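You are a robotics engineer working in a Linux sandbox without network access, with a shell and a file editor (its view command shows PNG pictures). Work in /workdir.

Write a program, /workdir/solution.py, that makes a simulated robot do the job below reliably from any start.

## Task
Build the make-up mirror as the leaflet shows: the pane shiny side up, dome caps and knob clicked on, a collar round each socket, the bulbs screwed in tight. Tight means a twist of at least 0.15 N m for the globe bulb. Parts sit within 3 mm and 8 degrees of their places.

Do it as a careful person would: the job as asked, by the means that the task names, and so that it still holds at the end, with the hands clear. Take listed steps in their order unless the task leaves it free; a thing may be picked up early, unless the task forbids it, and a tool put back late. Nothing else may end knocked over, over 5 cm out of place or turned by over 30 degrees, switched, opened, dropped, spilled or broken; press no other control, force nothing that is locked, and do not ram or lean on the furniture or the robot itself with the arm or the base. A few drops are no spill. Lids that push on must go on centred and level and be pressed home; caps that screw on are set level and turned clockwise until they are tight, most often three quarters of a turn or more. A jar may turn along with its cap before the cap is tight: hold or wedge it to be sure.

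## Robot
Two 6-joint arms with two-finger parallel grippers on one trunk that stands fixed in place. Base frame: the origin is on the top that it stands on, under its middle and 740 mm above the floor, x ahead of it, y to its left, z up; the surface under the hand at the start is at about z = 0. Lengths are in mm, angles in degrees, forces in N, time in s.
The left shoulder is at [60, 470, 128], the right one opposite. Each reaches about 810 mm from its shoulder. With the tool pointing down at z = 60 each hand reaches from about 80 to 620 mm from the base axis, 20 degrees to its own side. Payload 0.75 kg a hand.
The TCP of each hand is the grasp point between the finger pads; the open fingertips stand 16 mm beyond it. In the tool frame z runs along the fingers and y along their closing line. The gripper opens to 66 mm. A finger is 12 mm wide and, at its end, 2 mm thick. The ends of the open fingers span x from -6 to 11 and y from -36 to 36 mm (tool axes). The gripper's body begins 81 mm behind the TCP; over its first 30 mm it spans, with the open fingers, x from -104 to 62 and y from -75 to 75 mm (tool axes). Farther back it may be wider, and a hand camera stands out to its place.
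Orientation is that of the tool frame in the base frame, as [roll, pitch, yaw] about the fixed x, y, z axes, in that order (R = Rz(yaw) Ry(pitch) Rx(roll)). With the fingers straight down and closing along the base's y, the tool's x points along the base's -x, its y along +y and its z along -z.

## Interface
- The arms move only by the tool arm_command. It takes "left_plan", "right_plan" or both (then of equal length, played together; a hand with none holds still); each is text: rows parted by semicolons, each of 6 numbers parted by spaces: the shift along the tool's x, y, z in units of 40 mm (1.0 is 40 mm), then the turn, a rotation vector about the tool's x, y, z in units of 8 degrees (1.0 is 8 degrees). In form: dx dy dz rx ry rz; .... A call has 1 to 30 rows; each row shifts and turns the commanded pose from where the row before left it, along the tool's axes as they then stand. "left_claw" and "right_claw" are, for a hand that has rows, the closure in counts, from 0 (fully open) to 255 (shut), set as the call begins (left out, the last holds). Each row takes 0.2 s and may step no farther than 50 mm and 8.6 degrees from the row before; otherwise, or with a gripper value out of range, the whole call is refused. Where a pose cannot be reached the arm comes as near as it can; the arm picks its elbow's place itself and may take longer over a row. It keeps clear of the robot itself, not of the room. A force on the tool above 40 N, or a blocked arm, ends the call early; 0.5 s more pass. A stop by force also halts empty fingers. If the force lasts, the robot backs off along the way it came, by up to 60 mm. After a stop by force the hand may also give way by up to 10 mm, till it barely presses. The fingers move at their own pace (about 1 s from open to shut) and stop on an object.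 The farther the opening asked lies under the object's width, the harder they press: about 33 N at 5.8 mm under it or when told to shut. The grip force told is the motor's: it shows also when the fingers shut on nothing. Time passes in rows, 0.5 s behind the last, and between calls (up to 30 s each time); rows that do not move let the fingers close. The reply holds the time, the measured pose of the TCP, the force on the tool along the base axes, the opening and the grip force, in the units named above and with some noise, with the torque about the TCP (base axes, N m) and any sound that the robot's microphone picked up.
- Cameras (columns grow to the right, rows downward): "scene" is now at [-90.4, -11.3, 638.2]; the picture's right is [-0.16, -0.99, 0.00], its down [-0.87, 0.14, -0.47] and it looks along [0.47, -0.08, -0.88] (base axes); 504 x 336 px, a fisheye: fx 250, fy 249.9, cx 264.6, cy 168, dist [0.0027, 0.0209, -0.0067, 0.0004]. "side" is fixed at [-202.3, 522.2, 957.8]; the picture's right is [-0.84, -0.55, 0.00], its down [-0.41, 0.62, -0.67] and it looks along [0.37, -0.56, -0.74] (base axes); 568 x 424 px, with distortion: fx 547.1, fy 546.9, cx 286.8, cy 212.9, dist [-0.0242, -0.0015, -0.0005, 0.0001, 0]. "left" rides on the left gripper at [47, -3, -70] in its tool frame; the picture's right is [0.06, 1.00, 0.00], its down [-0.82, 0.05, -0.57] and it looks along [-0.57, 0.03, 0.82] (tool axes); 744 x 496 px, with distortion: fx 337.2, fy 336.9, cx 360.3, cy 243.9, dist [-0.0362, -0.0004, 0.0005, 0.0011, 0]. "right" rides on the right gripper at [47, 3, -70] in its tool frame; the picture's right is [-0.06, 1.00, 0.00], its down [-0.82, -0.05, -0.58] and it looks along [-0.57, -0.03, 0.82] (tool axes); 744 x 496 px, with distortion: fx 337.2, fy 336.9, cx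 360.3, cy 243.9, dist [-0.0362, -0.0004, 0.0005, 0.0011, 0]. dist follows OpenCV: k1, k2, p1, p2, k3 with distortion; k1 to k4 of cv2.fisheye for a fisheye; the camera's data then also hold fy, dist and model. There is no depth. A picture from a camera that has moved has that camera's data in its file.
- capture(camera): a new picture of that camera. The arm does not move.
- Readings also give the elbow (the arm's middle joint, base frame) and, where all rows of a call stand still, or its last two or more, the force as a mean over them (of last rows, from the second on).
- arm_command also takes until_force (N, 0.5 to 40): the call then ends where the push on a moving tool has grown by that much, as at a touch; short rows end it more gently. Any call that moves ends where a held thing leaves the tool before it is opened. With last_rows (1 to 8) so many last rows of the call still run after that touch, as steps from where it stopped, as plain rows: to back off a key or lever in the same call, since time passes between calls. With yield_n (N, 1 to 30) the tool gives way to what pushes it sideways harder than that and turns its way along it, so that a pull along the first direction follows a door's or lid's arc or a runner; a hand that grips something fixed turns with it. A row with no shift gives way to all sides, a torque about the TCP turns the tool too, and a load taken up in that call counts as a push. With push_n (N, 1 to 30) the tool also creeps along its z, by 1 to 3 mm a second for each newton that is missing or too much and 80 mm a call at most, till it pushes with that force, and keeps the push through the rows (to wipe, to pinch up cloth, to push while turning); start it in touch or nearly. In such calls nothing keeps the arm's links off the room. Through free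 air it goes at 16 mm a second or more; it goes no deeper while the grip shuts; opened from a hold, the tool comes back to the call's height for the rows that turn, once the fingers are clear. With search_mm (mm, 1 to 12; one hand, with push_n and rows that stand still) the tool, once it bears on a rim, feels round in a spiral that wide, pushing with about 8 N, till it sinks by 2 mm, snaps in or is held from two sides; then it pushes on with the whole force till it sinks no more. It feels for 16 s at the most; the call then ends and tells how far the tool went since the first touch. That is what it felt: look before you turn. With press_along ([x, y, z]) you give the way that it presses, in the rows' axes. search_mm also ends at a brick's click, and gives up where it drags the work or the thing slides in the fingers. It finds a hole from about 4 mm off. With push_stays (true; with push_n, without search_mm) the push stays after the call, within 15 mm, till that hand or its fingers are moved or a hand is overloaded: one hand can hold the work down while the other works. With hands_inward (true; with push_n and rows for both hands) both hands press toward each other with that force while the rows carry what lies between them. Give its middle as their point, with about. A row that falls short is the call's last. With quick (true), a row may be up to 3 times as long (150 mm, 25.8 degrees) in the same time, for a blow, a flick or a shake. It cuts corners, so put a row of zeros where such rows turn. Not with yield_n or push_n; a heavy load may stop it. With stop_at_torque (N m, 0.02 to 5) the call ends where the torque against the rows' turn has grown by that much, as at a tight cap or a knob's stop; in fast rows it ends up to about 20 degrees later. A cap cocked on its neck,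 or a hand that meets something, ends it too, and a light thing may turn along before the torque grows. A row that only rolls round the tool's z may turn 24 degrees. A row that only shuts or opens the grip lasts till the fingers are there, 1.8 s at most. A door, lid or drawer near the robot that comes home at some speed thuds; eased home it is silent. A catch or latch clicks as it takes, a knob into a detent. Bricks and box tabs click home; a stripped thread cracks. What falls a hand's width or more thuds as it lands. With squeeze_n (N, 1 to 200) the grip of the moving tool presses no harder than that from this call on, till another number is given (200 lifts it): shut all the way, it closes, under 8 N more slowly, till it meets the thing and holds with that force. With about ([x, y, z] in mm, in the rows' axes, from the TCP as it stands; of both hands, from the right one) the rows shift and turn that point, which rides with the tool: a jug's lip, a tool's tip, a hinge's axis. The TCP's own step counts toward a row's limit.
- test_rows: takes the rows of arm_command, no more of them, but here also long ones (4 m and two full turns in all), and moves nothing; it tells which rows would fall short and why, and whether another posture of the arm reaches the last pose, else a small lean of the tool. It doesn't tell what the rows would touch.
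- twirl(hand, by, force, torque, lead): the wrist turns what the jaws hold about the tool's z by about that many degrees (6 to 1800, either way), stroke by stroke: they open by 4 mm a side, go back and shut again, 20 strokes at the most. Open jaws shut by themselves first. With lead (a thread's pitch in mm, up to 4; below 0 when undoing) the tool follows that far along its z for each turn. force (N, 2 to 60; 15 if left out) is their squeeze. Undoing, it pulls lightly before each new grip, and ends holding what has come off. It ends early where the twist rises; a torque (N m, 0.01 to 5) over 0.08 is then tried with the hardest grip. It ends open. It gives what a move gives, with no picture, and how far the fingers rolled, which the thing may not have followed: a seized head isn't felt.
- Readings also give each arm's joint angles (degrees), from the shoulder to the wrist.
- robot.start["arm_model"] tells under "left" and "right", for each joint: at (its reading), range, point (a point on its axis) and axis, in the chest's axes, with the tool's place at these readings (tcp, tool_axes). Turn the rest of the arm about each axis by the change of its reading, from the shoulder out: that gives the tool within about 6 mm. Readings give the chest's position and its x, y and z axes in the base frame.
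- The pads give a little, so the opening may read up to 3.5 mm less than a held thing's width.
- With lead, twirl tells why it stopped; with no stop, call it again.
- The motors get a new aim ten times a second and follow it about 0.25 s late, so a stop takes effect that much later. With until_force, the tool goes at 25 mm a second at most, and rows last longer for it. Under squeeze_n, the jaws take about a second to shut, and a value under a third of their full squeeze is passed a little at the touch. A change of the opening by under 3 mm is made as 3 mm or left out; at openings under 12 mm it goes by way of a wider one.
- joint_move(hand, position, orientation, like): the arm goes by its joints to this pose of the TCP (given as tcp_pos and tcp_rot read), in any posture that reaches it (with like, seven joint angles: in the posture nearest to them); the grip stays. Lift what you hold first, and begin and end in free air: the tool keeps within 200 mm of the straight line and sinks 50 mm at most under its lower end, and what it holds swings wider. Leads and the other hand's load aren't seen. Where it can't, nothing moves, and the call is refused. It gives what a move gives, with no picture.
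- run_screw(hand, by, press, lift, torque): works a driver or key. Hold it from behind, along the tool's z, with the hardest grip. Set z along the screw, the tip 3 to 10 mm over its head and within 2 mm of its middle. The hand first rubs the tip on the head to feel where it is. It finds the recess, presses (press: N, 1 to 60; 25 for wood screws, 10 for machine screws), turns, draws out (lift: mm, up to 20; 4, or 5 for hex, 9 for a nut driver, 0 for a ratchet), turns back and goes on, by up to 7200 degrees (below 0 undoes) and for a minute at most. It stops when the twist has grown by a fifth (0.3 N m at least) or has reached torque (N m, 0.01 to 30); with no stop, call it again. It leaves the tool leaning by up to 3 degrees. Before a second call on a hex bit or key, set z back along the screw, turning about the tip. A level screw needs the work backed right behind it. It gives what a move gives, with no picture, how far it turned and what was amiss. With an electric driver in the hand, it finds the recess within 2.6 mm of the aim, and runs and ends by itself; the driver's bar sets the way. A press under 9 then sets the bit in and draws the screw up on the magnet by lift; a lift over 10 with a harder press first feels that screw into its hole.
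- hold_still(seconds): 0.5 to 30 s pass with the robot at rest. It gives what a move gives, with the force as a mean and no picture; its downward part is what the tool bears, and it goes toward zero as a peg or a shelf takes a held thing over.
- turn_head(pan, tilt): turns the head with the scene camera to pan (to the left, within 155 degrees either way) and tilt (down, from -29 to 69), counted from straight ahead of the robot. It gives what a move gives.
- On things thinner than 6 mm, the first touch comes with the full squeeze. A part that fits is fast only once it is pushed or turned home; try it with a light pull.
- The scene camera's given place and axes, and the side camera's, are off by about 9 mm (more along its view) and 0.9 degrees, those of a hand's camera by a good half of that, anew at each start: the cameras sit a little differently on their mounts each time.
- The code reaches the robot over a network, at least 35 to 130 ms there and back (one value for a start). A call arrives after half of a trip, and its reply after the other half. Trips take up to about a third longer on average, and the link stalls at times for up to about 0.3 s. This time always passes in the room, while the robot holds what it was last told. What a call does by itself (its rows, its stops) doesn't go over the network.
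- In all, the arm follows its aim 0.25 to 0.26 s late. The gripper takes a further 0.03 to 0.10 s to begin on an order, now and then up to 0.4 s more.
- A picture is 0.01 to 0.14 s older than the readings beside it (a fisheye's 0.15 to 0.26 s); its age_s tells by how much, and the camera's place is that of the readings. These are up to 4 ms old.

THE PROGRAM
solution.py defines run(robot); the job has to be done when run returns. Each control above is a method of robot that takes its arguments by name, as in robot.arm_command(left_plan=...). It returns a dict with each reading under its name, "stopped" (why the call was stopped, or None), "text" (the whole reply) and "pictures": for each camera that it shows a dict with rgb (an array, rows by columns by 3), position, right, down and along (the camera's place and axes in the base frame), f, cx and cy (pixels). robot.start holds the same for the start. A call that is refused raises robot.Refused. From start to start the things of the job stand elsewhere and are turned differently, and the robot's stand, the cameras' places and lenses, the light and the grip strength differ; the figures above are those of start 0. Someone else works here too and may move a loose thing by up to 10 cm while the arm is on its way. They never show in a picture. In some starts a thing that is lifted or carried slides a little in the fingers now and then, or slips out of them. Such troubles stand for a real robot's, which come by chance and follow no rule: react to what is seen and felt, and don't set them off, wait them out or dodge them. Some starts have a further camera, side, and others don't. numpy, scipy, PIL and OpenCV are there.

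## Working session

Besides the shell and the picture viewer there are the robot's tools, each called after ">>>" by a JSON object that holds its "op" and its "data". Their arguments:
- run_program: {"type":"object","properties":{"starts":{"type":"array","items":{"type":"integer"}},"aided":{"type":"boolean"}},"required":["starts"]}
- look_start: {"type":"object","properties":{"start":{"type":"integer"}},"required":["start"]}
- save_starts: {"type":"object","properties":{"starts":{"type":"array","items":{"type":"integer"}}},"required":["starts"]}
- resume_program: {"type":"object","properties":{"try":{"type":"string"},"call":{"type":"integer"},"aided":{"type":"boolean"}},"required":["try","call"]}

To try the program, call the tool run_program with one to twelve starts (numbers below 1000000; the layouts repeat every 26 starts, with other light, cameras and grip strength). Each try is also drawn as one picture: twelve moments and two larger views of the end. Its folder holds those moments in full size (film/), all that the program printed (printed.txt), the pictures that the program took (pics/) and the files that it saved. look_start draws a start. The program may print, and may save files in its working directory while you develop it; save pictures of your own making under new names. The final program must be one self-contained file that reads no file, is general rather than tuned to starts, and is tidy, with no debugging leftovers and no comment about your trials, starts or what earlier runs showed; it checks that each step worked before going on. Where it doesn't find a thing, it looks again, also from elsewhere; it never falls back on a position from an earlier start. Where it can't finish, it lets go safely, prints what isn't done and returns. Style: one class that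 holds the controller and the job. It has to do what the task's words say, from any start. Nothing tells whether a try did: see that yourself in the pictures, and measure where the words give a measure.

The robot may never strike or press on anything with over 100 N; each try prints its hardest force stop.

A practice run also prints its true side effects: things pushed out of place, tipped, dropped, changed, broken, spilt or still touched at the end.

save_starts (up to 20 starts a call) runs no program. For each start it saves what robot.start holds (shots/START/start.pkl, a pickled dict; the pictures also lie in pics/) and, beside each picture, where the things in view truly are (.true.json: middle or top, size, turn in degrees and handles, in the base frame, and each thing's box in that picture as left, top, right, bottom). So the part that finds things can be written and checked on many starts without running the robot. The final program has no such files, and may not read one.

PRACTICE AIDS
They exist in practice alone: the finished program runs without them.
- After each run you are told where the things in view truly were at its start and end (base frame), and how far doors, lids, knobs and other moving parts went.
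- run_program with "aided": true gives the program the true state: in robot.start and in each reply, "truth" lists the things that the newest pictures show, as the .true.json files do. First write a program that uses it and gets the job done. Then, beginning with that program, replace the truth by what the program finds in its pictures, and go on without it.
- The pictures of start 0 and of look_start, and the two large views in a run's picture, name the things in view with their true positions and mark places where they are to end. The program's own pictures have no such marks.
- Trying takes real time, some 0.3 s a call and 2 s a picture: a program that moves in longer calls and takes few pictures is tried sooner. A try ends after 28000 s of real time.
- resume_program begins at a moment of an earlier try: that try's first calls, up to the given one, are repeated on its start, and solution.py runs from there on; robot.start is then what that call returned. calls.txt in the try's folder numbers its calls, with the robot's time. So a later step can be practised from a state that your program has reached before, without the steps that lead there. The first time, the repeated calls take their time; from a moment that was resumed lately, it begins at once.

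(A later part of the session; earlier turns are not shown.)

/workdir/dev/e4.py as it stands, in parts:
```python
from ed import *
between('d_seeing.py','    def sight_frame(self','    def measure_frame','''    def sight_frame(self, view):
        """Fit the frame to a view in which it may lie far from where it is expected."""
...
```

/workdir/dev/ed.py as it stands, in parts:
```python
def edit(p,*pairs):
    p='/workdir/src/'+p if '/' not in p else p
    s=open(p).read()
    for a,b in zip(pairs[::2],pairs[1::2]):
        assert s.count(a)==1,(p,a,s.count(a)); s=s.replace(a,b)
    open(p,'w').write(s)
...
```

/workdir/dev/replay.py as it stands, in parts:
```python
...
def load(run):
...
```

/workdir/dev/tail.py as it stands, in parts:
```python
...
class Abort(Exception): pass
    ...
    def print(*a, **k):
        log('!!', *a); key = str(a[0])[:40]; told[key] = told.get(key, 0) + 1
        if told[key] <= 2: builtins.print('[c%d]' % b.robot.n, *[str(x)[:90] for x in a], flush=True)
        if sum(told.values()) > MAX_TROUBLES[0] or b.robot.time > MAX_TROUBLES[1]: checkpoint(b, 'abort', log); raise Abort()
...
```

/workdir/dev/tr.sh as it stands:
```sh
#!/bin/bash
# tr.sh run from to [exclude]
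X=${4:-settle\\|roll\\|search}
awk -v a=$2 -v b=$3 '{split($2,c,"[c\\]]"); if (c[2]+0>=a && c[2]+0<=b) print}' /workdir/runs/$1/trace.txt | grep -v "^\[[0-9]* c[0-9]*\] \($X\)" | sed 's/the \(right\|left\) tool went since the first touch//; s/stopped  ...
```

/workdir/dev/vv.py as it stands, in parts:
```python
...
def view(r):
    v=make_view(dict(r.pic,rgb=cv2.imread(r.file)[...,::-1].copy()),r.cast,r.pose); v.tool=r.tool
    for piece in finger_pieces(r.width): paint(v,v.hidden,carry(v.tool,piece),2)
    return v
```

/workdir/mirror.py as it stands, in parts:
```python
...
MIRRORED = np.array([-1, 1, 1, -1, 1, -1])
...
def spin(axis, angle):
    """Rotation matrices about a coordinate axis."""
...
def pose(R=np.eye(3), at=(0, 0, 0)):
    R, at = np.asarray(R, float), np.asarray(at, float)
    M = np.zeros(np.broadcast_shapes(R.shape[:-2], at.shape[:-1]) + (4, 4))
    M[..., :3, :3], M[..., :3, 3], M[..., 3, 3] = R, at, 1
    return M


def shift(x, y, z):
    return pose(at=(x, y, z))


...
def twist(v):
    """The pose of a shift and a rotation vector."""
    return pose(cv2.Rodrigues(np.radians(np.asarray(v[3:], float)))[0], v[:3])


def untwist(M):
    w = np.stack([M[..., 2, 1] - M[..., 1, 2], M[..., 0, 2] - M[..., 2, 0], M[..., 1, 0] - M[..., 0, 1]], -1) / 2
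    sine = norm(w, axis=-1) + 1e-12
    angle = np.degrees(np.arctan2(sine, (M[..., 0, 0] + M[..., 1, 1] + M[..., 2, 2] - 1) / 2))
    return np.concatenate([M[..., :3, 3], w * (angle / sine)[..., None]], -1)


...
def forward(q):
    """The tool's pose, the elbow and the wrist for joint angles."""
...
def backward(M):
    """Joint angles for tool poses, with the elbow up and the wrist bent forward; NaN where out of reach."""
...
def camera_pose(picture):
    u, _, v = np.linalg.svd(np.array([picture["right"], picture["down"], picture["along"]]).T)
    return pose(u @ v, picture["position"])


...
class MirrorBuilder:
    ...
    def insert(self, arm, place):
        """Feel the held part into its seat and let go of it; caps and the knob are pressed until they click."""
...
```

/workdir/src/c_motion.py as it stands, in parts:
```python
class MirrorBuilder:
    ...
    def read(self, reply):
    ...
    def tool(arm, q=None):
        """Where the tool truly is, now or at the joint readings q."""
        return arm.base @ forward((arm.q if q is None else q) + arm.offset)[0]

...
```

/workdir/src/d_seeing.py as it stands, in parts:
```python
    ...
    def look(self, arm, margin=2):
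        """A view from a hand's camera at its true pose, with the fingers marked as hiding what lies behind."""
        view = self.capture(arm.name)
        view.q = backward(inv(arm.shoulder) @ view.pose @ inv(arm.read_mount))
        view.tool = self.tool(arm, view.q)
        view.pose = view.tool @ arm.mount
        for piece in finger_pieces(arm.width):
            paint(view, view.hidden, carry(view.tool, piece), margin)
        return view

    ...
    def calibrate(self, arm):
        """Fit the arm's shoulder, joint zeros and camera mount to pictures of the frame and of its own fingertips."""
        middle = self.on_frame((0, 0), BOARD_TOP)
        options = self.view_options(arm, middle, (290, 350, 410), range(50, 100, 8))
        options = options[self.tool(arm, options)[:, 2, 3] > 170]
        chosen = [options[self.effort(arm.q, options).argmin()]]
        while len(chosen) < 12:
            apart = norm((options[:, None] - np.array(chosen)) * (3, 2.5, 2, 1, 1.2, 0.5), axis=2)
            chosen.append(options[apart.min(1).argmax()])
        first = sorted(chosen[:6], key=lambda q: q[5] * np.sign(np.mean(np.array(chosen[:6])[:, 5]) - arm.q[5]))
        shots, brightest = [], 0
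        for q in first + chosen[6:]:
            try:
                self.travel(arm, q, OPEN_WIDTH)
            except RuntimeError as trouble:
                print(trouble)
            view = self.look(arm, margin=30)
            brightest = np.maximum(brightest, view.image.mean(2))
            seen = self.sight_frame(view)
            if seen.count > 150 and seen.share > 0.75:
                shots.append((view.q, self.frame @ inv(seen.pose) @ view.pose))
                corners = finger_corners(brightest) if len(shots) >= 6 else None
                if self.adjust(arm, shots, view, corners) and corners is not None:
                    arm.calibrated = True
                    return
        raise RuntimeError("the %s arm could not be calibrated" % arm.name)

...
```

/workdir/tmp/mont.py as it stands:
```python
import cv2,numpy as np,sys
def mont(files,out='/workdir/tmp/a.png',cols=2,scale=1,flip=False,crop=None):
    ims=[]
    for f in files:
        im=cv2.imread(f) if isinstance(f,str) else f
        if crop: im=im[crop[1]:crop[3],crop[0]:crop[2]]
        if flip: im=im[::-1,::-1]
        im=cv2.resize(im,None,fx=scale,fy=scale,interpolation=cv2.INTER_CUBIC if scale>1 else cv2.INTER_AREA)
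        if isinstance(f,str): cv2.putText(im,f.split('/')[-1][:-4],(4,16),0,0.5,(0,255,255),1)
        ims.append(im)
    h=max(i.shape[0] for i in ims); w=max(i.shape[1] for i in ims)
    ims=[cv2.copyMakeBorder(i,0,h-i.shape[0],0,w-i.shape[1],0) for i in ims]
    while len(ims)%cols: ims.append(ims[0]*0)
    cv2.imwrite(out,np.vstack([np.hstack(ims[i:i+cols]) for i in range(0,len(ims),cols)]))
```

```bash
cd /workdir; sed -n 1,40p runs/021_start50/trace.txt | cut -c1-200; cat dev/b4.py; cat dev/b5.py
```

```text
[0 c0] checkpoint step0
[26 c16] calibrate left [-6.08 -3.7  -0.13  0.14  0.42 -0.29] [ 0.   -0.26 -0.38  0.66 -0.04 -0.66]
[74 c45] calibrate right [-2.59 -6.84  0.91  0.36 -0.04 -0.45] [ 0.    0.42 -0.25  2.23 -0.32 -1.64]
[108 c64] prepare bulb(318,-216,22|74) bulb(569,-312,23|72) bulb(250,-384,23|71) bulb(361,-337,22|70) bulb(157,-296,22|68) bulb(275,-119,22|70) coll(79,-124,-0) coll(573,-161,-1) coll(242,-222,-0) col
[108 c64] checkpoint step1
[108 c64] plan collar right at [ 197. -138.   -0.] lean 0 tilt 0 cost 2.6 
[114 c67] settle [-0.75  0.01 -0.04]
[116 c68] settle [-0.03  0.19 -0.49]
[119 c70] pick True w 34.4
[122 c72] track n 71 share 0.79 z 70.5 lean 0.3
[122 c72] measure_grip [ 5.43 -0.13 17.83] [-0. -0. -1.]
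[122 c72] measure_frame [314.97 156.6   -0.17] -96.46
[125 c74] settle [-0.03 -0.5  -0.92]
[125 c75] track n 81 share 0.90 z 50.6 lean 0.2
[125 c75] measure_grip [ 5.55 -0.07 17.52] [-0.01 -0.   -1.  ]
[125 c75] measure_frame [315.19 156.67  -0.19] -96.62
[127 c77] track n 74 share 0.82 z 49.1 lean 0.6
[127 c77] measure_grip [ 5.54 -0.04 17.58] [-0.01  0.   -1.  ]
[127 c77] measure_frame [315.23 156.56  -0.11] -96.57
[129 c78] press 3  [ 0.48  0.31 48.99] F [1.38 2.9  6.83] w 34.4 
[129 c79] track n 73 share 0.81 z 48.7 lean 0.2
[129 c79] measure_grip [ 5.5  -0.03 17.7 ] [-0. -0. -1.]
[129 c79] measure_frame [315.28 156.42  -0.36] -96.57
[141 c86] settle [-0.23 -0.01 -0.12]
[141 c87] track n 73 share 0.81 z 51.4 lean 0.5
[141 c87] measure_grip [ 5.55 -0.08 17.55] [-0.01 -0.   -1.  ]
[141 c87] measure_frame [315.24 156.43  -0.27] -96.59
[143 c89] track n 75 share 0.83 z 49.0 lean 0.5
[143 c89] measure_grip [ 5.51 -0.04 17.61] [-0.01  0.   -1.  ]
[143 c89] measure_frame [315.02 156.47  -0.24] -96.61
[145 c90] press 3  [ 0.44  0.36 48.83] F [4.23 9.47 6.58] w 34.4 
[145 c91] track n 78 share 0.87 z 49.1 lean 1.1
[145 c91] measure_grip [ 5.58 -0.06 17.5 ] [-0.01  0.   -1.  ]
[145 c91] measure_frame [315.11 156.46  -0.17] -96.58
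[154 c96] settle [ 0.11 -0.29 -0.92]
[154 c97] track n 79 share 0.88 z 50.9 lean 0.4
[154 c97] measure_grip [ 5.65 -0.06 17.35] [-0.01  0.   -1.  ]
[154 c97] measure_frame [315.01 156.37  -0.39] -96.61
[155 c99] track n 73 share 0.81 z 48.9 lean 0.5
[155 c99] measure_grip [ 5.53 -0.07 17.7 ] [-0.01  0.   -1.  ]
from replay import *
import re
L=load(sys.argv[1])
for n in range(int(sys.argv[2]),int(sys.argv[3])):
    name,k,r=L[n]
    if name!='arm_command': print(n,name); continue
    a='left' if 'left_plan' in k else 'right'
    rows=np.array([[float(x) for x in row.split()] for row in k[a+'_plan'].split(';')])
    t=[l for l in r['text'].split('\n') if not re.match(r'(left|right)[_ ](tcp|force|ft|grip|grasp|joint|elbow|mean)|chest|head|time',l)]
    print(n,len(rows),(rows.sum(0)[:3]*40).round(1),{x:y for x,y in k.items() if 'plan' not in x and x!='press_along'},r[a+'_tcp_pos'],r[a+'_force'],r[a+'_gripper_width'],' '.join(t)[:170])
"""b5.py run from to : commanded joints (integrated from rows, by my model) against measured"""
from h import *
run=sys.argv[1]; a,z=int(sys.argv[2]),int(sys.argv[3])
def hook(m,box):
    B=m.MirrorBuilder; command=B.command; st={}
    def command2(s,arm,rows,*aa,**k):
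        q0=arm.q.copy(); r=command(s,arm,rows,*aa,**k)
        if a<=box.R.n<=z:
            C=st.get('C'); 
            if C is None: C=m.forward(arm.q+m.joint_lag(arm.q,arm.sense))[0]
            else:
                for row in rows: C=C@m.twist(row*(40,40,40,8,8,8))
            st['C']=C
            print(box.R.n,'t %.1f'%r['time'],'q',arm.q[:5].round(2),'cmd-q',(m.backward(C)-arm.q)[:5].round(2),'model',m.joint_lag(arm.q,arm.sense)[:5].round(2),'raw',r[arm.name+'_joint angles'][1:4])
        return r
    B.command=command2
    import builtins; global print
    print=lambda *x:builtins.print(*x,file=sys.__stdout__)
play(run,stop=z+1,hook=hook)
```

```bash
cd /workdir/dev; cat replay.py | head -60; grep -n "def camera_pose" -A8 ../src/b_vision.py; cat > c2.py <<'E'
from replay import *
sys.path.insert(0,'/workdir')
from mirror import *
np.set_printoptions(precision=2,suppress=True,linewidth=200)
L=load(sys.argv[1])
last=None
def tcp(r,a):
    roll,pitch,yaw=r[a+'_tcp_rot']; return pose(spin(2,yaw)@spin(1,pitch)@spin(0,roll),r[a+'_tcp_pos'])
m0={a:inv(tcp(L[0][2],a))@camera_pose(L[0][2]['pictures'][a]) for a in('left','right')}
print(L[0][2].keys())
for n,(name,k,r) in enumerate(L):
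    if name=='capture' and k['camera']!='scene' and int(sys.argv[2])<=n<int(sys.argv[3]):
        a=k['camera']; p=r['pictures'][a]
        T=tcp(last,a); V=camera_pose(p)@inv(m0[a])
        print(n,a,'base',(V-T)[:3,3],'tool',untwist(inv(T)@V),'age',p.get('age_s'),[x for x in r if 'tcp' in x], r.get('time'), last['time'])
    elif 'left_tcp_pos' in r: last=r
E
python c2.py 021_start50 0 130
```

```text
import sys,pickle,glob,cv2,numpy as np; sys.path[:0]=['/workdir/tmp','/workdir']
from mont import mont
np.set_printoptions(precision=2,suppress=True,linewidth=200)
def load(run):
    f=open(f'/workdir/runs/{run}/log.pkl','rb'); L=[]
    while True:
        try: L.append(pickle.load(f))
        except EOFError: break
    pics=sorted(glob.glob(f'/workdir/runs/{run}/pics/*.png'),key=lambda p:int(p.split('/')[-1].split('_')[0]))
    n=sum(e[0]=='capture' for e in L); pics=pics[len(pics)-n:]; i=0
    for name,k,r in L:
        if name=='capture': r['file']=pics[i]; i+=1
        if name=='start':
            for p in r.get('pictures',{}).values(): p['rgb']=cv2.imdecode(p['rgb'],1)
    return L
class End(BaseException): pass
class Replay:
    class Refused(Exception): pass
    def __init__(s,run,stop=None): s.L=load(run); s.start=s.L[0][2]; s.n=0; s.time=0; s.pics=0; s.stop=stop
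    def __getattr__(s,name):
        def g(**k):
            s.n+=1
            if s.n>=len(s.L) or s.n==s.stop: raise End('end')
            n,kk,r=s.L[s.n]
            if name=='arm_command' and n=='capture': s.n-=1; return s.cmd
            while name=='capture' and n=='arm_command' and s.n+1<len(s.L): s.n+=1; s.cmd=r; n,kk,r=s.L[s.n]
            if n=='arm_command': s.cmd=r
            if n!=name: raise End(f'diverged at {s.n}: {name} vs {n}')
            if 'refused' in r: raise s.Refused(r['refused'])
            s.time=r.get('time',s.time); s.last=r
            if n=='capture':
                s.pics+=1; s.file=r['file']; c=kk['camera']; return dict(r,pictures={c:dict(r['pictures'][c],rgb=cv2.imread(r['file'])[...,::-1].copy())})
            return r
        return g
def draw(m,view,items,zoom=1,hidden=True):
    im=np.clip(view.image[...,::-1]-6,0,255).astype(np.uint8).copy()
    if hidden: cv2.drawContours(im,cv2.findContours(view.hidden,cv2.RETR_LIST,cv2.CHAIN_APPROX_NONE)[0],-1,(255,0,255),1)
    im=cv2.resize(im,None,fx=zoom,fy=zoom,interpolation=cv2.INTER_CUBIC)
    for traces,M,col in items:
        for t in traces(view,M):
            if len(t[0]):
                for u in m.project(view,t[0],M):
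                    if abs(u).max()<2000: cv2.circle(im,tuple(int(round((a*zoom+(zoom-1)/2)*8)) for a in u),8,col,-1,shift=3)
    return im
22:def camera_pose(picture):
23-    u, _, v = np.linalg.svd(np.array([picture["right"], picture["down"], picture["along"]]).T)
24-    return pose(u @ v, picture["position"])
25-
26-
27-def make_view(picture, cast, camera):
28-    """A picture with its lens, its pose and a soft mask for each colour of the job."""
29-    image, light, red, yellow = colours(picture)
30-    red, yellow = red - cast[0], yellow - cast[1]
dict_keys(['stopped', 'text', 'time', 'left_tcp_pos', 'left_tcp_rot', 'left_force', 'left_ft_torque', 'left_gripper_width', 'left_grasp_force', 'left_joint angles', 'left_elbow', 'right_tcp_pos', 'right_tcp_rot', 'right_force', 'right_ft_torque', 'right_gripper_width', 'right_grasp_force', 'right_joint angles', 'right_elbow', 'chest position', 'chest axes', 'head pan, tilt', 'pictures', 'arm_model'])
6 left base [ 0.89 -0.67  0.49] tool [ 0.06 -1.11 -0.51  0.06 -0.05 -0.03] age 0.026 [] None 9.6
8 left base [-0.47  1.25 -0.74] tool [ 1.41  0.55  0.15  0.07 -0.01  0.01] age 0.048 [] None 13.9
10 left base [ 0.06  1.66 -0.27] tool [ 1.55  0.49 -0.43  0.06  0.03  0.01] age 0.034 [] None 16.4
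12 left base [1.76 1.84 0.41] tool [ 2.41 -0.72  0.57  0.17 -0.04  0.01] age 0.017 [] None 20.3
14 left base [ 1.74  1.86 -0.52] tool [ 2.43 -0.74 -0.54  0.16 -0.03  0.01] age 0.032 [] None 23.3
16 left base [2.2  1.06 0.32] tool [ 1.41 -2.02  0.04  0.15 -0.09  0.05] age 0.048 [] None 26.8
18 left base [-0.36  0.75 -0.37] tool [0.86 0.28 0.15 0.08 0.05 0.06] age 0.02 [] None 32.6
20 left base [-0.15  1.02  0.26] tool [1.06 0.11 0.   0.11 0.08 0.02] age 0.016 [] None 35.1
22 left base [-0.21  0.64 -0.09] tool [0.56 0.3  0.23 0.06 0.09 0.03] age 0.035 [] None 37.6
24 left base [-0.18  1.43  0.52] tool [ 1.51  0.19 -0.13  0.09 -0.    0.07] age 0.048 [] None 40.3
26 left base [-0.    0.19 -0.13] tool [ 0.02  0.18  0.14  0.08  0.01 -0.01] age 0.04 [] None 43.6
28 left base [ 1.67 -0.46  0.3 ] tool [ 0.07 -1.74 -0.28  0.07 -0.04  0.05] age 0.043 [] None 47.4
30 left base [-0.36  0.06 -0.27] tool [ 0.42 -0.04  0.17  0.07 -0.04  0.02] age 0.018 [] None 51.4
32 left base [ 0.33 -0.53  0.24] tool [-0.26 -0.53 -0.31  0.04 -0.01 -0.03] age 0.027 [] None 56.4
35 right base [-0.88  1.    0.13] tool [-0.44  1.27  0.09 -0.01 -0.08  0.  ] age 0.033 [] None 63.1
37 right base [-1.02  0.6   0.26] tool [-0.39  1.15 -0.11 -0.02 -0.09 -0.04] age 0.026 [] None 65.4
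39 right base [-0.8   0.94  0.26] tool [-0.74  1.02  0.06  0.01 -0.14 -0.05] age 0.032 [] None 67.6
41 right base [-1.16  0.62  0.35] tool [-0.71  1.16 -0.06 -0.06 -0.07 -0.03] age 0.038 [] None 69.9
43 right base [-0.88  0.56  0.5 ] tool [-0.72  0.88 -0.21  0.02 -0.17  0.02] age 0.027 [] None 72.1
45 right base [-1.21  0.71  0.19] tool [-0.99  0.99  0.25  0.04 -0.12 -0.  ] age 0.02 [] None 74.4
47 right base [-1.36  0.66 -0.5 ] tool [-1.32  0.88  0.1  -0.02 -0.12 -0.04] age 0.036 [] None 77.3
49 right base [-0.69  0.79 -0.03] tool [-0.3   1.    0.08  0.01 -0.07 -0.02] age 0.042 [] None 80.6
51 right base [-0.94  0.64 -0.42] tool [-0.43  1.1   0.28 -0.06 -0.08 -0.01] age 0.035 [] None 83.2
53 right base [-0.45  0.62 -0.57] tool [-0.25  0.78  0.49 -0.05 -0.08 -0.  ] age 0.041 [] None 85.8
55 right base [-0.81  0.92 -0.18] tool [-0.66  1.05 -0.05  0.01 -0.16 -0.05] age 0.036 [] None 88.8
57 right base [-0.09  0.39 -0.3 ] tool [-0.07  0.41  0.28 -0.04 -0.05 -0.04] age 0.042 [] None 92.1
59 right base [-0.66 -0.77 -0.44] tool [-0.69 -0.82  0.27  0.05  0.03  0.01] age 0.035 [] None 96.1
61 right base [-0.1   0.28 -0.01] tool [ 0.04  0.3  -0.01 -0.02 -0.07  0.04] age 0.017 [] None 100.2
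63 right base [ 0.02 -0.04 -0.2 ] tool [-0.09 -0.02  0.18 -0.04 -0.05 -0.04] age 0.026 [] None 105.3
66 right base [-1.64  0.38 -0.26] tool [-1.62  0.49  0.19  0.02 -0.1  -0.06] age 0.03 [] None 112.7
72 right base [-1.96 -0.5  -0.27] tool [-2.02 -0.18  0.22  0.11 -0.09 -0.  ] age 0.021 [] None 122.3
75 right base [-1.84 -0.25 -0.26] tool [-1.83 -0.37  0.21  0.03 -0.15 -0.01] age 0.014 [] None 125.8
77 right base [-1.81 -0.08 -0.12] tool [-1.74 -0.51  0.07  0.12 -0.05  0.  ] age 0.04 [] None 127.5
79 right base [-1.71 -0.2  -0.42] tool [-1.69 -0.37  0.37  0.11 -0.02 -0.06] age 0.042 [] None 129.9
87 right base [-1.68 -0.31 -0.25] tool [-1.7  -0.26  0.21  0.14 -0.04  0.  ] age 0.029 [] None 141.6
89 right base [-1.87 -0.41  0.  ] tool [-1.9  -0.23 -0.05  0.11 -0.08  0.03] age 0.036 [] None 143.3
91 right base [-1.7  -0.2  -0.09] tool [-1.67 -0.36  0.03  0.11 -0.11 -0.08] age 0.035 [] None 145.7
97 right base [-1.99 -0.34 -0.15] tool [-1.99 -0.33  0.09  0.08 -0.02 -0.03] age 0.036 [] None 154.1
99 right base [-1.68 -0.51 -0.29] tool [-1.76 -0.07  0.25  0.06 -0.08 -0.  ] age 0.022 [] None 155.9
101 right base [-1.68 -0.51 -0.31] tool [-1.77 -0.07  0.27  0.08 -0.06 -0.01] age 0.028 [] None 158.2
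103 right base [-1.72 -0.41  0.01] tool [-1.76 -0.17 -0.06  0.08 -0.03 -0.05] age 0.017 [] None 164.4
106 right base [-1.8  -0.72  0.15] tool [-1.93  0.11 -0.22  0.06 -0.04 -0.03] age 0.029 [] None 167.3
108 right base [-1.56 -0.22 -0.71] tool [-1.68 -0.34  0.25  0.15 -0.07 -0.03] age 0.042 [] None 170.4
115 right base [-1.47 -0.55 -0.65] tool [-1.61 -0.52  0.17  0.12 -0.1  -0.  ] age 0.042 [] None 182.1
122 right base [-1.65 -0.47 -0.32] tool [-1.59 -0.7  -0.17  0.12 -0.03 -0.02] age 0.013 [] None 191.8
124 right base [-1.76 -0.6  -0.32] tool [-1.75 -0.67 -0.23  0.12 -0.05 -0.01] age 0.029 [] None 193.6
126 right base [-1.46 -0.52 -0.26] tool [-1.46 -0.54 -0.2   0.14 -0.05 -0.04] age 0.025 [] None 195.9
129 right base [-1.67 -0.76 -0.47] tool [-1.83 -0.48 -0.08  0.11 -0.05 -0.04] age 0.044 [] None 199.6
```

```bash
cd /workdir/dev; cat > c3.py <<'E'
from replay import *
sys.path.insert(0,'/workdir')
from mirror import *
from scipy.optimize import least_squares
np.set_printoptions(precision=2,suppress=True,linewidth=200)
def tcp(r,a):
    roll,pitch,yaw=r[a+'_tcp_rot']; return pose(spin(2,yaw)@spin(1,pitch)@spin(0,roll),r[a+'_tcp_pos'])
def fk(r,a):
    s=1 if a=='left' else -1
    q=np.delete(r[a+'_joint angles'],2)*(MIRRORED if s>0 else 1)
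    return shift(60,470*s,128)@forward(q)[0]
def fitit(name,A,Bm,m):
    # Bm ~ (A@twist(t)@m) with position shifted by b and rotation by base rot r about itself
    def model(x):
        M=A@twist(x[:6])@m
        R=twist(np.r_[0,0,0,x[9:12]])[:3,:3]
        return pose(R@M[:,:3,:3],M[:,:3,3]+x[6:9])
    def res(x): return (untwist(inv(Bm)@model(x))*(1,1,1,5,5,5)).ravel()
    s=least_squares(res,np.zeros(12),loss='soft_l1',f_scale=0.3)
    r=res(s.x).reshape(-1,6)/(1,1,1,5,5,5)
    print('  ',name,len(A),'tool',s.x[:6],'base',s.x[6:],'mad',1.48*np.median(abs(r),0))
for run in sys.argv[1:]:
    L=load(run); print(run)
    for a in 'left','right':
        T,V,J=[],[],[]; last=None
        for n,(name,k,r) in enumerate(L):
            if name=='capture' and k['camera']==a: T.append(tcp(last,a)); J.append(fk(last,a)); V.append(camera_pose(r['pictures'][a]))
            elif 'left_tcp_pos' in r: last=r
        T,V,J=map(np.array,(T,V,J)); m=inv(tcp(L[0][2],a))@camera_pose(L[0][2]['pictures'][a])
        fitit(a+' tcp~joints',J,T,np.eye(4)); fitit(a+' cam~joints',J,V,m); fitit(a+' cam~tcp   ',T,V,m)
E
python c3.py 021_start50 021_start51 020_start53 020_start57; python - <<'E'
import sys; sys.path.insert(0,'/workdir/dev')
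from replay import *
L=load('021_start50')
print(L[6][2].keys(), {k:v for k,v in L[6][2]['pictures']['left'].items() if k!='rgb'}); print(L[6][2]['text'])
print(L[5][2]['text'])
E
```

```text
021_start50
   left tcp~joints 39 tool [-0.07  0.08 -0.09 -0.01 -0.04 -0.05] base [-0.08  0.01  0.02 -0.01  0.   -0.02] mad [0.17 0.26 0.16 0.04 0.04 0.04]
   left cam~joints 39 tool [ 1.03 -0.82 -0.74  0.09 -0.06 -0.  ] base [ 1.06  0.57 -0.63  0.05  0.03  0.02] mad [0.18 0.25 0.2  0.05 0.03 0.04]
   left cam~tcp    39 tool [ 1.09 -0.9  -0.7   0.1  -0.03  0.05] base [ 1.1   0.57 -0.69  0.06  0.03  0.04] mad [0.21 0.11 0.18 0.02 0.03 0.02]
   right tcp~joints 49 tool [-0.08  0.05 -0.48 -0.01 -0.05  0.03] base [-0.03  0.03 -0.39  0.01  0.   -0.02] mad [0.28 0.2  0.35 0.04 0.04 0.05]
   right cam~joints 49 tool [-0.93  0.17 -0.52  0.02 -0.11  0.01] base [-0.95 -0.01 -0.59  0.07  0.04 -0.02] mad [0.17 0.26 0.27 0.04 0.03 0.04]
   right cam~tcp    49 tool [-0.86  0.1  -0.09  0.03 -0.06 -0.02] base [-0.92 -0.05 -0.25  0.06  0.03  0.  ] mad [0.12 0.12 0.17 0.04 0.03 0.04]
021_start51
   left tcp~joints 39 tool [-0.   -0.   -0.16 -0.02 -0.05  0.03] base [-0.03  0.04 -0.07 -0.01 -0.01  0.08] mad [0.33 0.23 0.2  0.05 0.04 0.06]
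   left cam~joints 39 tool [-0.89 -0.36 -0.83 -0.07 -0.05 -0.04] base [-1.02  0.82 -0.84 -0.06 -0.04 -0.05] mad [0.23 0.28 0.21 0.03 0.04 0.05]
   left cam~tcp    39 tool [-0.84 -0.32 -0.55 -0.04 -0.01 -0.06] base [-0.93  0.8  -0.64 -0.04 -0.03 -0.11] mad [0.2  0.13 0.15 0.04 0.03 0.04]
   right tcp~joints 61 tool [-0.07 -0.01 -0.13  0.   -0.05  0.01] base [ 0.04 -0.   -0.1  -0.01  0.01 -0.03] mad [0.31 0.28 0.35 0.03 0.05 0.06]
   right cam~joints 61 tool [ 0.45  1.18 -0.45 -0.04 -0.03 -0.06] base [ 0.41 -0.88 -0.47 -0.05 -0.03 -0.07] mad [0.31 0.27 0.26 0.05 0.04 0.04]
   right cam~tcp    61 tool [ 0.52  1.15 -0.28 -0.05  0.02 -0.07] base [ 0.37 -0.9  -0.33 -0.05 -0.03 -0.04] mad [0.17 0.14 0.15 0.04 0.03 0.04]
020_start53
   left tcp~joints 56 tool [-0.1  -0.02 -0.2  -0.01 -0.05 -0.06] base [ 0.06  0.01 -0.08  0.01  0.   -0.01] mad [0.23 0.17 0.21 0.05 0.05 0.05]
   left cam~joints 56 tool [-0.52  1.13 -0.88  0.01 -0.1  -0.12] base [-0.72 -0.96 -0.7  -0.03  0.01 -0.03] mad [0.19 0.23 0.2  0.04 0.04 0.04]
   left cam~tcp    56 tool [-0.43  1.15 -0.67  0.01 -0.05 -0.06] base [-0.77 -0.97 -0.62 -0.03  0.   -0.02] mad [0.13 0.13 0.16 0.04 0.03 0.04]
   right tcp~joints 62 tool [-0.07 -0.06  0.03 -0.   -0.04  0.07] base [-0.05 -0.02  0.09 -0.01  0.    0.04] mad [0.25 0.23 0.3  0.04 0.05 0.05]
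   right cam~joints 62 tool [ 0.62 -0.43 -0.23 -0.08 -0.07  0.03] base [ 0.75  0.39 -0.26 -0.03  0.01  0.01] mad [0.2  0.28 0.27 0.04 0.04 0.03]
   right cam~tcp    62 tool [ 0.68 -0.35 -0.27 -0.08 -0.03 -0.04] base [ 0.82  0.39 -0.36 -0.03  0.01 -0.04] mad [0.13 0.14 0.12 0.04 0.03 0.03]
020_start57
   left tcp~joints 39 tool [-0.13 -0.01  0.01  0.01 -0.06 -0.05] base [ 0.04 -0.01  0.09  0.    0.01 -0.03] mad [0.23 0.22 0.26 0.05 0.07 0.04]
   left cam~joints 39 tool [-0.57 -1.49 -0.77  0.05 -0.02 -0.  ] base [-0.16  1.4  -0.72  0.03 -0.02  0.03] mad [0.23 0.27 0.22 0.06 0.04 0.04]
   left cam~tcp    39 tool [-0.45 -1.5  -0.75  0.05  0.04  0.03] base [-0.23  1.4  -0.81  0.02 -0.03  0.04] mad [0.16 0.11 0.14 0.03 0.03 0.02]
   right tcp~joints 57 tool [-0.11 -0.01  0.06 -0.01 -0.04  0.06] base [-0.   -0.03  0.18  0.   -0.01  0.01] mad [0.28 0.25 0.29 0.03 0.06 0.05]
   right cam~joints 57 tool [-0.59  0.92 -0.52 -0.01 -0.02  0.02] base [-0.42 -1.08 -0.25  0.03 -0.03  0.02] mad [0.26 0.24 0.27 0.03 0.04 0.04]
   right cam~tcp    57 tool [-0.48  0.93 -0.6  -0.    0.02 -0.04] base [-0.41 -1.05 -0.46  0.03 -0.02  0.01] mad [0.15 0.11 0.2  0.04 0.03 0.02]
dict_keys(['stopped', 'text', 'taken', 'pictures', 'file']) {'position': array([348.3, 183. , 319.8]), 'right': array([-0.75,  0.66,  0.03]), 'down': array([0.65, 0.73, 0.21]), 'along': array([ 0.12,  0.18, -0.98]), 'f': 337.2, 'cx': 360.3, 'cy': 243.9, 'fy': 336.9, 'dist': array([-0.04, -0.  ,  0.  ,  0.  ,  0.  ]), 'model': 'radial', 'age_s': 0.026}
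taken
time: 9.6
left_tcp_pos: [356.8, 196.3, 237.5]
left_tcp_rot: [179.9, -22.9, -134.6]
left_force: [-9.2, 6.3, -3.7]
left_mean force: [-9.44, 5.9, -3.84]
left_ft_torque: [0.24, 0.13, -0.14]
left_gripper_width: 66.1
left_grasp_force: 0.0
left_joint angles: [31.9, 10.7, 0.0, 77.4, 22.5, 96.7, 78.9]
left_elbow: [157.0, 410.1, 412.1]
right_tcp_pos: [349.9, -530.4, 337.5]
right_tcp_rot: [179.9, 4.9, 168.1]
right_force: [1.7, 0.3, -3.7]
right_mean force: [1.62, -0.17, -3.67]
right_ft_torque: [-0.02, -0.22, 0.02]
right_gripper_width: 66.1
right_grasp_force: 0.1
right_joint angles: [-11.8, -11.8, 0.0, 81.8, 0.1, 105.1, 0.1]
right_elbow: [57.0, -469.0, 434.1]
left joints allow a turn about the tool's z of: [250.0, -90.0]
chest position: [0.0, -0.1, 128.0]
chest axes: [[1.0, 0.0, 0.0], [0.0, 1.0, 0.0], [0.0, 0.0, 1.0]]
head pan, tilt: [0.1, 58.1]
```

```bash
cd /workdir/dev; cat > c4.py <<'E'
exec(open('c3.py').read().split('def fitit')[0])
R=[]
for run in sys.argv[1:]:
    L=load(run)
    for a in 'left','right':
        T,V,N=[],[],[]; last=None
        for n,(name,k,r) in enumerate(L):
            if name=='capture' and k['camera']==a: T.append(tcp(last,a)); V.append(camera_pose(r['pictures'][a])); N.append(n)
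            elif 'left_tcp_pos' in r: last=r
        T,V=map(np.array,(T,V)); m=inv(tcp(L[0][2],a))@camera_pose(L[0][2]['pictures'][a])
        def model(x):
            M=T@twist(x[:6])@m
            return pose(twist(np.r_[0,0,0,x[9:12]])[:3,:3]@M[:,:3,:3],M[:,:3,3]+x[6:9])
        res=lambda x:(untwist(inv(V)@model(x))*(1,1,1,5,5,5)).ravel()
        r=res(least_squares(res,np.zeros(12),loss='soft_l1',f_scale=0.3).x).reshape(-1,6)/(1,1,1,5,5,5)
        for n,x in zip(N,r):
            R.append((norm(x[:3]),norm(x[3:])))
            if norm(x[:3])>0.9: print(run,a,n,x)
print(np.percentile(R,[50,90,97,99,100],axis=0))
E
python c4.py 020_start5{0,1,2,3,4,5,6,7,8,9} 020_start60 020_start61; cat ../src/g_pane.py
```

```text
[[0.24 0.05]
 [0.39 0.07]
 [0.48 0.08]
 [0.56 0.09]
 [0.75 0.16]]
    # ---- The pane ----

    def find_pane(self):
        """Look at the pane from above and fit its outline."""
        expected = self.pane if self.pane is not None else self.rest
        if expected is None:
            self.find_large_things()
            raise RuntimeError("the pane is not to be seen")
        arm = self.nearest_arm(expected[:3, 3])
        self.park(self.other(arm))
        view = self.look_at(arm, expected[:3, 3], 340)
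        self.observe(view)
        around = self.hiding(view, map(block_points, self.frame_blocks()[:1]), 1)
        rough = search_from_above(around, 1 - 2 * view.masks["green"], REST_TOP + PANE_THICKNESS, PANE_HALF,
                                  bearing(expected[:3, 0]) + np.arange(-45, 45, 5))[0]
        starts = [M @ pose(spin(2, turn)) for M in (expected, lifted(rough, REST_TOP)) for turn in (0, 90)]
        seen = max((fit(view, pane_traces, start, (20, 20, 1, 0, 0, 5), (24, 16, 10, 6, 4, 2, 2)) for start in starts),
                   key=lambda result: result.count)
        if seen.share < 0.6 or seen.whole < 0.4:
            raise RuntimeError("the pane is not where it was")
        self.pane = self.rest = seen.pose

    def taking_poses(self, hold):
        """Before the pane, with a finger under its edge, and with the fingers about to close on the tilted pane."""
        edge = self.pane @ hold.edge
        before, under = (pane_hold(edge @ shift(x, 0, -5), hold.slew, hold.flip, 24, OPEN_WIDTH) for x in (-45, 0))
        return np.array([before, under, pane_hold(hinged(edge, hold.half + 42, 16), hold.slew, hold.flip)])

    def over_pins(self, hold, height):
        """The pane's pose, tilted, with its far holes this high over the standoffs."""
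        seat = self.frame @ pose(spin(2, hold.turn), np.r_[PANE_SEAT, STANDOFF_TOP + height])
        return hinged(seat @ hold.edge, hold.span, hold.tilt) @ inv(hold.edge)

    def leaving_poses(self, hold):
        """Openings and tool poses that let the pane's near edge slide down the lower finger."""
        edge = self.frame @ pose(spin(2, hold.turn), np.r_[PANE_SEAT, STANDOFF_TOP]) @ hold.edge
        height = min(hold.span * np.sin(np.radians(hold.tilt)), 29)
        return [(width, pane_hold(edge @ shift(x, 0, z), hold.slew, hold.flip, tilt, width, depth))
                for width, x, z, tilt, depth in ((22, 2, height, 30, 28), (42, 1, 16, 42, 24), (42, -26, 16, 42, 24))]

    def carrying_way(self, arm, grip, start, end):
        """Joint angles that take the pane up, across and down, clear of things; None if there is no such way."""
        blocks, inward = self.obstacles(skip="pane"), unit((arm.base - end)[:3, 3] * (1, 1, 0))
        for up, back in itertools.product((35, 20, 60), (0, 30, 60)):
            top = max(start[2, 3], end[2, 3]) + up
            above = [lifted(M, top - M[2, 3]) for M in (start, end)]
            corners = [start, above[0]] + [pose(at=back * inward) @ M for M in above if back] + [above[1], end]
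            way = np.vstack([self.line(arm, a, b) for a, b in zip(corners, corners[1:])])
            if abs(np.diff(way, axis=0)).max() < 20:
                if self.gaps(arm, way[4:], blocks, PANE_THICKNESS, Record(kind=None, grip=grip)).min() > 3:
                    return way
        return None

    def pane_holds(self, arm, slews, places):
        """Ways to hold the pane by an edge, to lift it off its rest and to lower it on the pins, with their costs."""
        blocks, holds = self.obstacles(skip="pane"), []
        for side, along, slew, flip in itertools.product(range(4), places, slews, (-1, 1)):
            half = PANE_HALF[side % 2]
            hold = Record(arm=arm, edge=pose(spin(2, 90 * side)) @ shift(-half, along, 0), half=half, span=2 * half - 19,
                          slew=slew, flip=flip, tries=0)
            hold.grip = inv(pane_hold(hold.edge, slew, flip))
            off_balance = abs(hold.grip[0, 3] - 4)
            taking = self.taking_poses(hold)
            if off_balance > 45 or np.isnan(self.joints(arm, taking)).any():
                continue
            cost = self.best(arm, taking, blocks, OPEN_WIDTH, up=30).mean() + off_balance / 12 + abs(slew) / 30
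            for turn, tilt in itertools.product((0, 180), (10, 13, 16)) if np.isfinite(cost) else []:
                way = Record(**vars(hold), turn=turn, tilt=tilt)
                tool = self.over_pins(way, 7) @ inv(way.grip)
                way.cost = cost + tilt / 3 + self.best(arm, tool[None], blocks, PANE_THICKNESS, up=30)[0]
                for width, tool in self.leaving_poses(way) if np.isfinite(way.cost) else []:
                    way.cost += self.best(arm, tool[None], blocks, width, up=15)[0] / 3
                holds += [way] * int(np.isfinite(way.cost))
        return holds

    def pane_plan(self):
        for slews, places in (range(-45, 46, 15), (0, -20, 20, -38, 38)), (range(-50, 51, 5), range(-48, 49, 8)):
            holds = [hold for arm in self.arms for hold in self.pane_holds(arm, slews, places)]
            for hold in sorted(holds, key=lambda hold: hold.cost):
                ends = self.taking_poses(hold)[-1], self.over_pins(hold, 30) @ inv(hold.grip)
                if self.carrying_way(hold.arm, hold.grip, *ends) is not None:
                    return hold
        raise RuntimeError("no way is found to take the pane to the frame")

    def take_pane(self, hold):
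        arm = hold.arm
        self.park(self.other(arm))
        self.travel(arm, self.joints(arm, lifted(self.taking_poses(hold)[0], 30)), OPEN_WIDTH)
        seen = fit(self.look(arm), pane_traces, self.pane, (3, 3, 2, 0.2, 0.2, 0.7), (14, 8, 4, 2, 2))
        if seen.share < 0.5:
            raise RuntimeError("the pane is not where it was")
        self.pane = flat(seen.pose, seen.pose[2, 3])
        before, under, closing = self.taking_poses(hold)
        self.settle(arm, before, (0, 0, 0), 3, 1.5)
        self.glide(arm, under, pace=0.25)
        self.settle(arm, closing, (0, 0, 0), 2)
        self.set_fingers(arm, 0, squeeze_n=FULL_SQUEEZE)
        if not self.holds(arm, None):
            self.set_fingers(arm, OPEN_WIDTH)
            self.glide(arm, under)
            self.glide(arm, before)
            raise RuntimeError("the fingers did not close on the pane")
        arm.held, self.pane = Record(kind=None, grip=hold.grip, hold=hold), None

    def measure_pane(self, arm, view):
        """Find the held pane against the frame in the other hand's view; gives its pose."""
        if not self.holds(arm, None):
            raise RuntimeError("the pane has slipped out")
        tool, start = self.tool(arm), self.load_pose(arm)
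        view = self.hiding(view, [ball(radius, carry(tool, point)) for *point, radius in gripper_balls(arm.width)], 8)
        seen = fit(view, pane_traces, start, (8, 8, 4, 0.03, 0.03, 3), (20, 14, 8, 5, 3, 2, 2), start)
        if seen.share < 0.45 or seen.whole < 0.3:
            raise RuntimeError("the pane is not seen well in the fingers")
        outline = carry(seen.pose, np.c_[np.sign(HOLES) * PANE_HALF, np.zeros(4)])
        frame = self.measure_frame(view, [outline])
        arm.held.grip = inv(tool) @ self.frame @ inv(frame) @ seen.pose
        return self.load_pose(arm)

    def set_pane(self, arm):
        """Thread the far holes on their pins while the other hand's camera watches, then let the near edge down."""
        hold, watcher = arm.held.hold, self.other(arm)
        way = self.carrying_way(arm, arm.held.grip, self.tool(arm), self.over_pins(hold, 30) @ inv(arm.held.grip))
        if way is None:
            raise RuntimeError("the pane cannot be carried to the frame")
        self.drive(arm, way, pace=0.4)
        far = HOLES[carry(inv(hold.edge), np.c_[HOLES, np.zeros(4)])[:, 0] > hold.half]
        far = np.c_[far, np.zeros(2)]
        pins = PIN_TOP - STANDOFF_TOP
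        self.pane = self.load_pose(arm)
        try:
            view = self.look_at(watcher, carry(self.over_pins(hold, pins), far.mean(0) * 0.5), 300)
        finally:
            self.pane = None
        for height in pins + 10, pins + 3, pins + 3, pins + 3, pins + 3:
            off = carry(self.measure_pane(arm, view), far) - carry(self.over_pins(hold, pins + 3), far)
            if norm(off[:, :2], axis=1).max() < 0.9 and abs(off[:, 2]).max() < 2:
                break
            self.settle(arm, self.over_pins(hold, height) @ inv(arm.held.grip), carry(arm.held.grip, far.mean(0)), 0.5, 1)
            view = self.look(watcher)
        for _ in range(2):
            self.glide(arm, self.over_pins(hold, pins - 8) @ inv(arm.held.grip), pace=0.05)
        off = carry(self.measure_pane(arm, self.look(watcher)), far) - carry(self.over_pins(hold, pins), far)
        if norm(off[:, :2], axis=1).max() > 3 or off[:, 2].mean() > -1:
            raise RuntimeError("the pane's holes have missed the pins")
        arm.held, self.pane = None, self.frame @ shift(*PANE_SEAT, STANDOFF_TOP)
        for width, tool in self.leaving_poses(hold):
            self.set_fingers(arm, width)
            self.glide(arm, tool, pace=0.2)
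        self.rise(arm, 40)
        self.park(watcher)

    def inspect_pane(self):
        """Look at the pane on the frame; it is fitted if all its holes are down on their studs."""
        arm = self.nearest_arm(self.pane[:3, 3])
        self.park(self.other(arm))
        view = self.look_at(arm, self.on_frame(PANE_SEAT, STANDOFF_TOP), 300, (60, 70, 50, 80, 40))
        seat = self.measure_frame(view) @ shift(*PANE_SEAT, STANDOFF_TOP)
        seen = best_fit([fit(view, pane_traces, lifted(seat, up), (4, 4, 6, 3, 3, 2), (14, 8, 5, 3, 2, 2)) for up in (0, 7, 14)])
        if seen.share < 0.55:
            raise RuntimeError("the pane is not seen on the frame")
        holes = np.c_[HOLES, np.zeros(4)]
        if norm(carry(seen.pose, holes) - carry(seat, holes), axis=1).max() > 4:
            raise RuntimeError("the pane is not down on its standoffs")
        self.pane_fitted = True

    def fit_pane(self):
        """Take one step toward fitting the pane."""
        if self.holder():
            self.set_pane(self.holder())
        elif self.pane is not None and self.pane[2, 3] > STANDOFF_TOP - 5:
            self.inspect_pane()
        else:
            self.find_pane()
            self.take_pane(self.pane_plan())
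```

```bash
cd /workdir/dev; python - <<'E'
from ed import *
edit('d_seeing.py','''        view.q = backward(inv(arm.shoulder) @ view.pose @ inv(arm.read_mount))
        view.tool = self.tool(arm, view.q)
''','''        view.tool = self.tool(arm)
''')
edit('d_seeing.py','shots.append((view.q, ','shots.append((arm.q, ')
E
cat ed.py; grep -n "view.q" ../src/*; W=170 ./tr.sh 021_start55 184 226 'track|measure_'; cat pics.py; ls ../runs/021_start55; python b4.py 021_start55 186 202
```

```text
def edit(p,*pairs):
    p='/workdir/src/'+p if '/' not in p else p
    s=open(p).read()
    for a,b in zip(pairs[::2],pairs[1::2]):
        assert s.count(a)==1,(p,a,s.count(a)); s=s.replace(a,b)
    open(p,'w').write(s)
def between(p,a,b,new):
    p='/workdir/src/'+p if '/' not in p else p
    s=open(p).read(); assert s.count(a)==1,(a,s.count(a)); i=s.index(a); j=s.index(b,i+1) if b else len(s)
    open(p,'w').write(s[:i]+new+s[j:])
[c184] press 4 {'search_mm': 4} [-1.88 0.6 31.13] F [ 1.99 -0.53 7.16] w 34.1 : [-3.1, 0.3, -18.1] 5 (left hand): it sank and bears again, or is held from two sides; the 
[c185] track n 66 share 0.70 z 33.8 lean 16.1
[c185] measure_grip [-3.41 0.02 15.78] [ 0.67 0.01 -0.74]
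[c185] measure_frame [320.98 76.74 0.55] -92.05
[c188] measure_frame [321.1 76.3 0.37] -91.94
[c188] inspect collar 0 done True
[c188] insert DONE seat 0
[c188] plan collar right at [ 16. -217. -1.] lean 0 tilt 48 cost 8.9 
[c191] !! the collar is no longer where it was
[c197] search bulb(415,-154,65) bulb(483,-202,21|70) bulb(369,-399,22|70) bulb(462,-152,23|74) bulb(107,7,22|70) bulb(526,-313,22|72) bulb(76,-303,21|67) coll(186,-330,-0
[c197] plan collar right at [ 16. -217. -1.] lean 0 tilt 40 cost 9.4 
[c200] !! the collar is no longer where it was
[c201] search bulb(415,-154,65) bulb(483,-202,21|70) bulb(369,-399,22|70) bulb(462,-152,23|74) bulb(107,7,22|70) bulb(526,-313,22|72) bulb(76,-303,21|67) coll(186,-330,-0
[c201] plan collar right at [ 186. -330. -0.] lean 0 tilt 0 cost 10.1 relay [ 190. -160. 0.]
[c204] settle [-0.63 -1.08 -0.14]
[c205] settle [0.63 0.22 0.37]
[c207] pick True w 34.9
[c209] track n 84 share 0.93 z 40.6 lean 0.6
[c209] measure_grip [ 4.37 -0.01 18.48] [ 0. -0.01 -1. ]
[c210] settle [-0.38 -0.74 0.61]
[c211] press 1.5 [ -46.81 -108.53 4.59] F [0.15 0.03 0.83] w 34.9 
[c214] plan collar left at [ 191. -159. -1.] lean 0 tilt 24 cost 6.2 
[c218] settle [ 1.51 -0.02 1.87]
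[c220] settle [-0.1 0.75 -0.29]
[c222] pick True w 34.5
[c224] track n 97 share 0.94 z 70.5 lean 0.4
[c224] measure_grip [ 0.28 0.06 17.77] [ 0.41 -0. -0.91]
[c224] measure_frame [320.86 77.91 1.02] -91.88
"""pics.py run:call[:x0,y0,x1,y1] ... -> tmp/a.png (nearest capture at or before call)"""
from h import *
ims=[];C={}
for a in sys.argv[1:]:
    p=a.split(':'); L=C.setdefault(p[0],load(p[0]) if p[0] not in C else None); n=int(p[1])
    while L[n][0]!='capture': n-=1
    im=cv2.imread(L[n][2]['file'])
    if len(p)>2:
        x0,y0,x1,y1=map(int,p[2].split(',')); im=im[y0:y1,x0:x1]; z=min(744/im.shape[1],496/im.shape[0]); im=cv2.resize(im,None,fx=z,fy=z,interpolation=cv2.INTER_CUBIC)
    im=cv2.copyMakeBorder(im[:496,:744],0,max(496-im.shape[0],0),0,max(744-im.shape[1],0),0); cv2.putText(im,'%s c%d'%(p[0],n),(5,20),0,.6,(0,255,255),2); ims.append(im)
if len(ims)%2 and len(ims)>1: ims.append(ims[0]*0)
cv2.imwrite('/workdir/tmp/a.png',np.vstack([np.hstack(ims[i:i+2]) for i in range(0,len(ims),2)]))
calls.txt
data.pkl
film
film.png
log.pkl
pics
printed.txt
solution.py
step0.ck
step1.ck
trace.txt
186 1 [0. 0. 0.] {'left_claw': 70} [393.6, 219.4, 48.0] [1.0, 0.4, 0.0] 48.1 
187 5 [ 28.7   0.1 -49.1] {} [394.4, 217.9, 96.4] [1.2, -1.1, -8.1] 48.1 
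188 capture
189 13 [-136.4 -264.8 -282.5] {} [347.2, 531.4, 337.0] [3.1, -0.8, -4.3] 48.1 
190 23 [-365.4  101.   464.9] {'right_claw': 39} [58.5, -208.5, 50.7] [0.8, 0.2, 4.6] 56.2 
191 capture
192 5 [-33.2  -3.3 -32.3] {} [57.5, -208.9, 91.1] [-0.1, 0.6, -6.7] 56.2 
193 26 [  -9.1   26.9 -158.1] {'right_claw': 0} [87.1, -199.3, 258.3] [1.2, 1.0, -4.8] 66.0 
194 capture
195 15 [-411.1 -208.1 -141.9] {} [348.6, -529.3, 337.2] [0.4, 0.5, -6.8] 66.0 
196 12 [166.8 277.4  93.3] {'left_claw': 0} [315.6, 220.7, 281.1] [-0.1, 0.2, 4.1] 66.0 
197 capture
198 11 [-217.1 -228.8 -103.7] {} [349.6, 530.9, 337.3] [3.5, -0.2, -4.5] 66.0 
199 17 [377.  147.8 450.6] {'right_claw': 39} [56.5, -209.0, 48.6] [2.8, 2.0, 4.5] 56.0 
200 capture
201 5 [ 28.8   3.8 -36.6] {} [56.0, -209.5, 88.8] [0.1, 1.3, -7.1] 56.0 
```

```bash
cd /workdir/dev; python pics.py 021_start55:191 021_start55:194 021_start55:200 021_start55:203
```

```text
(no output)
```

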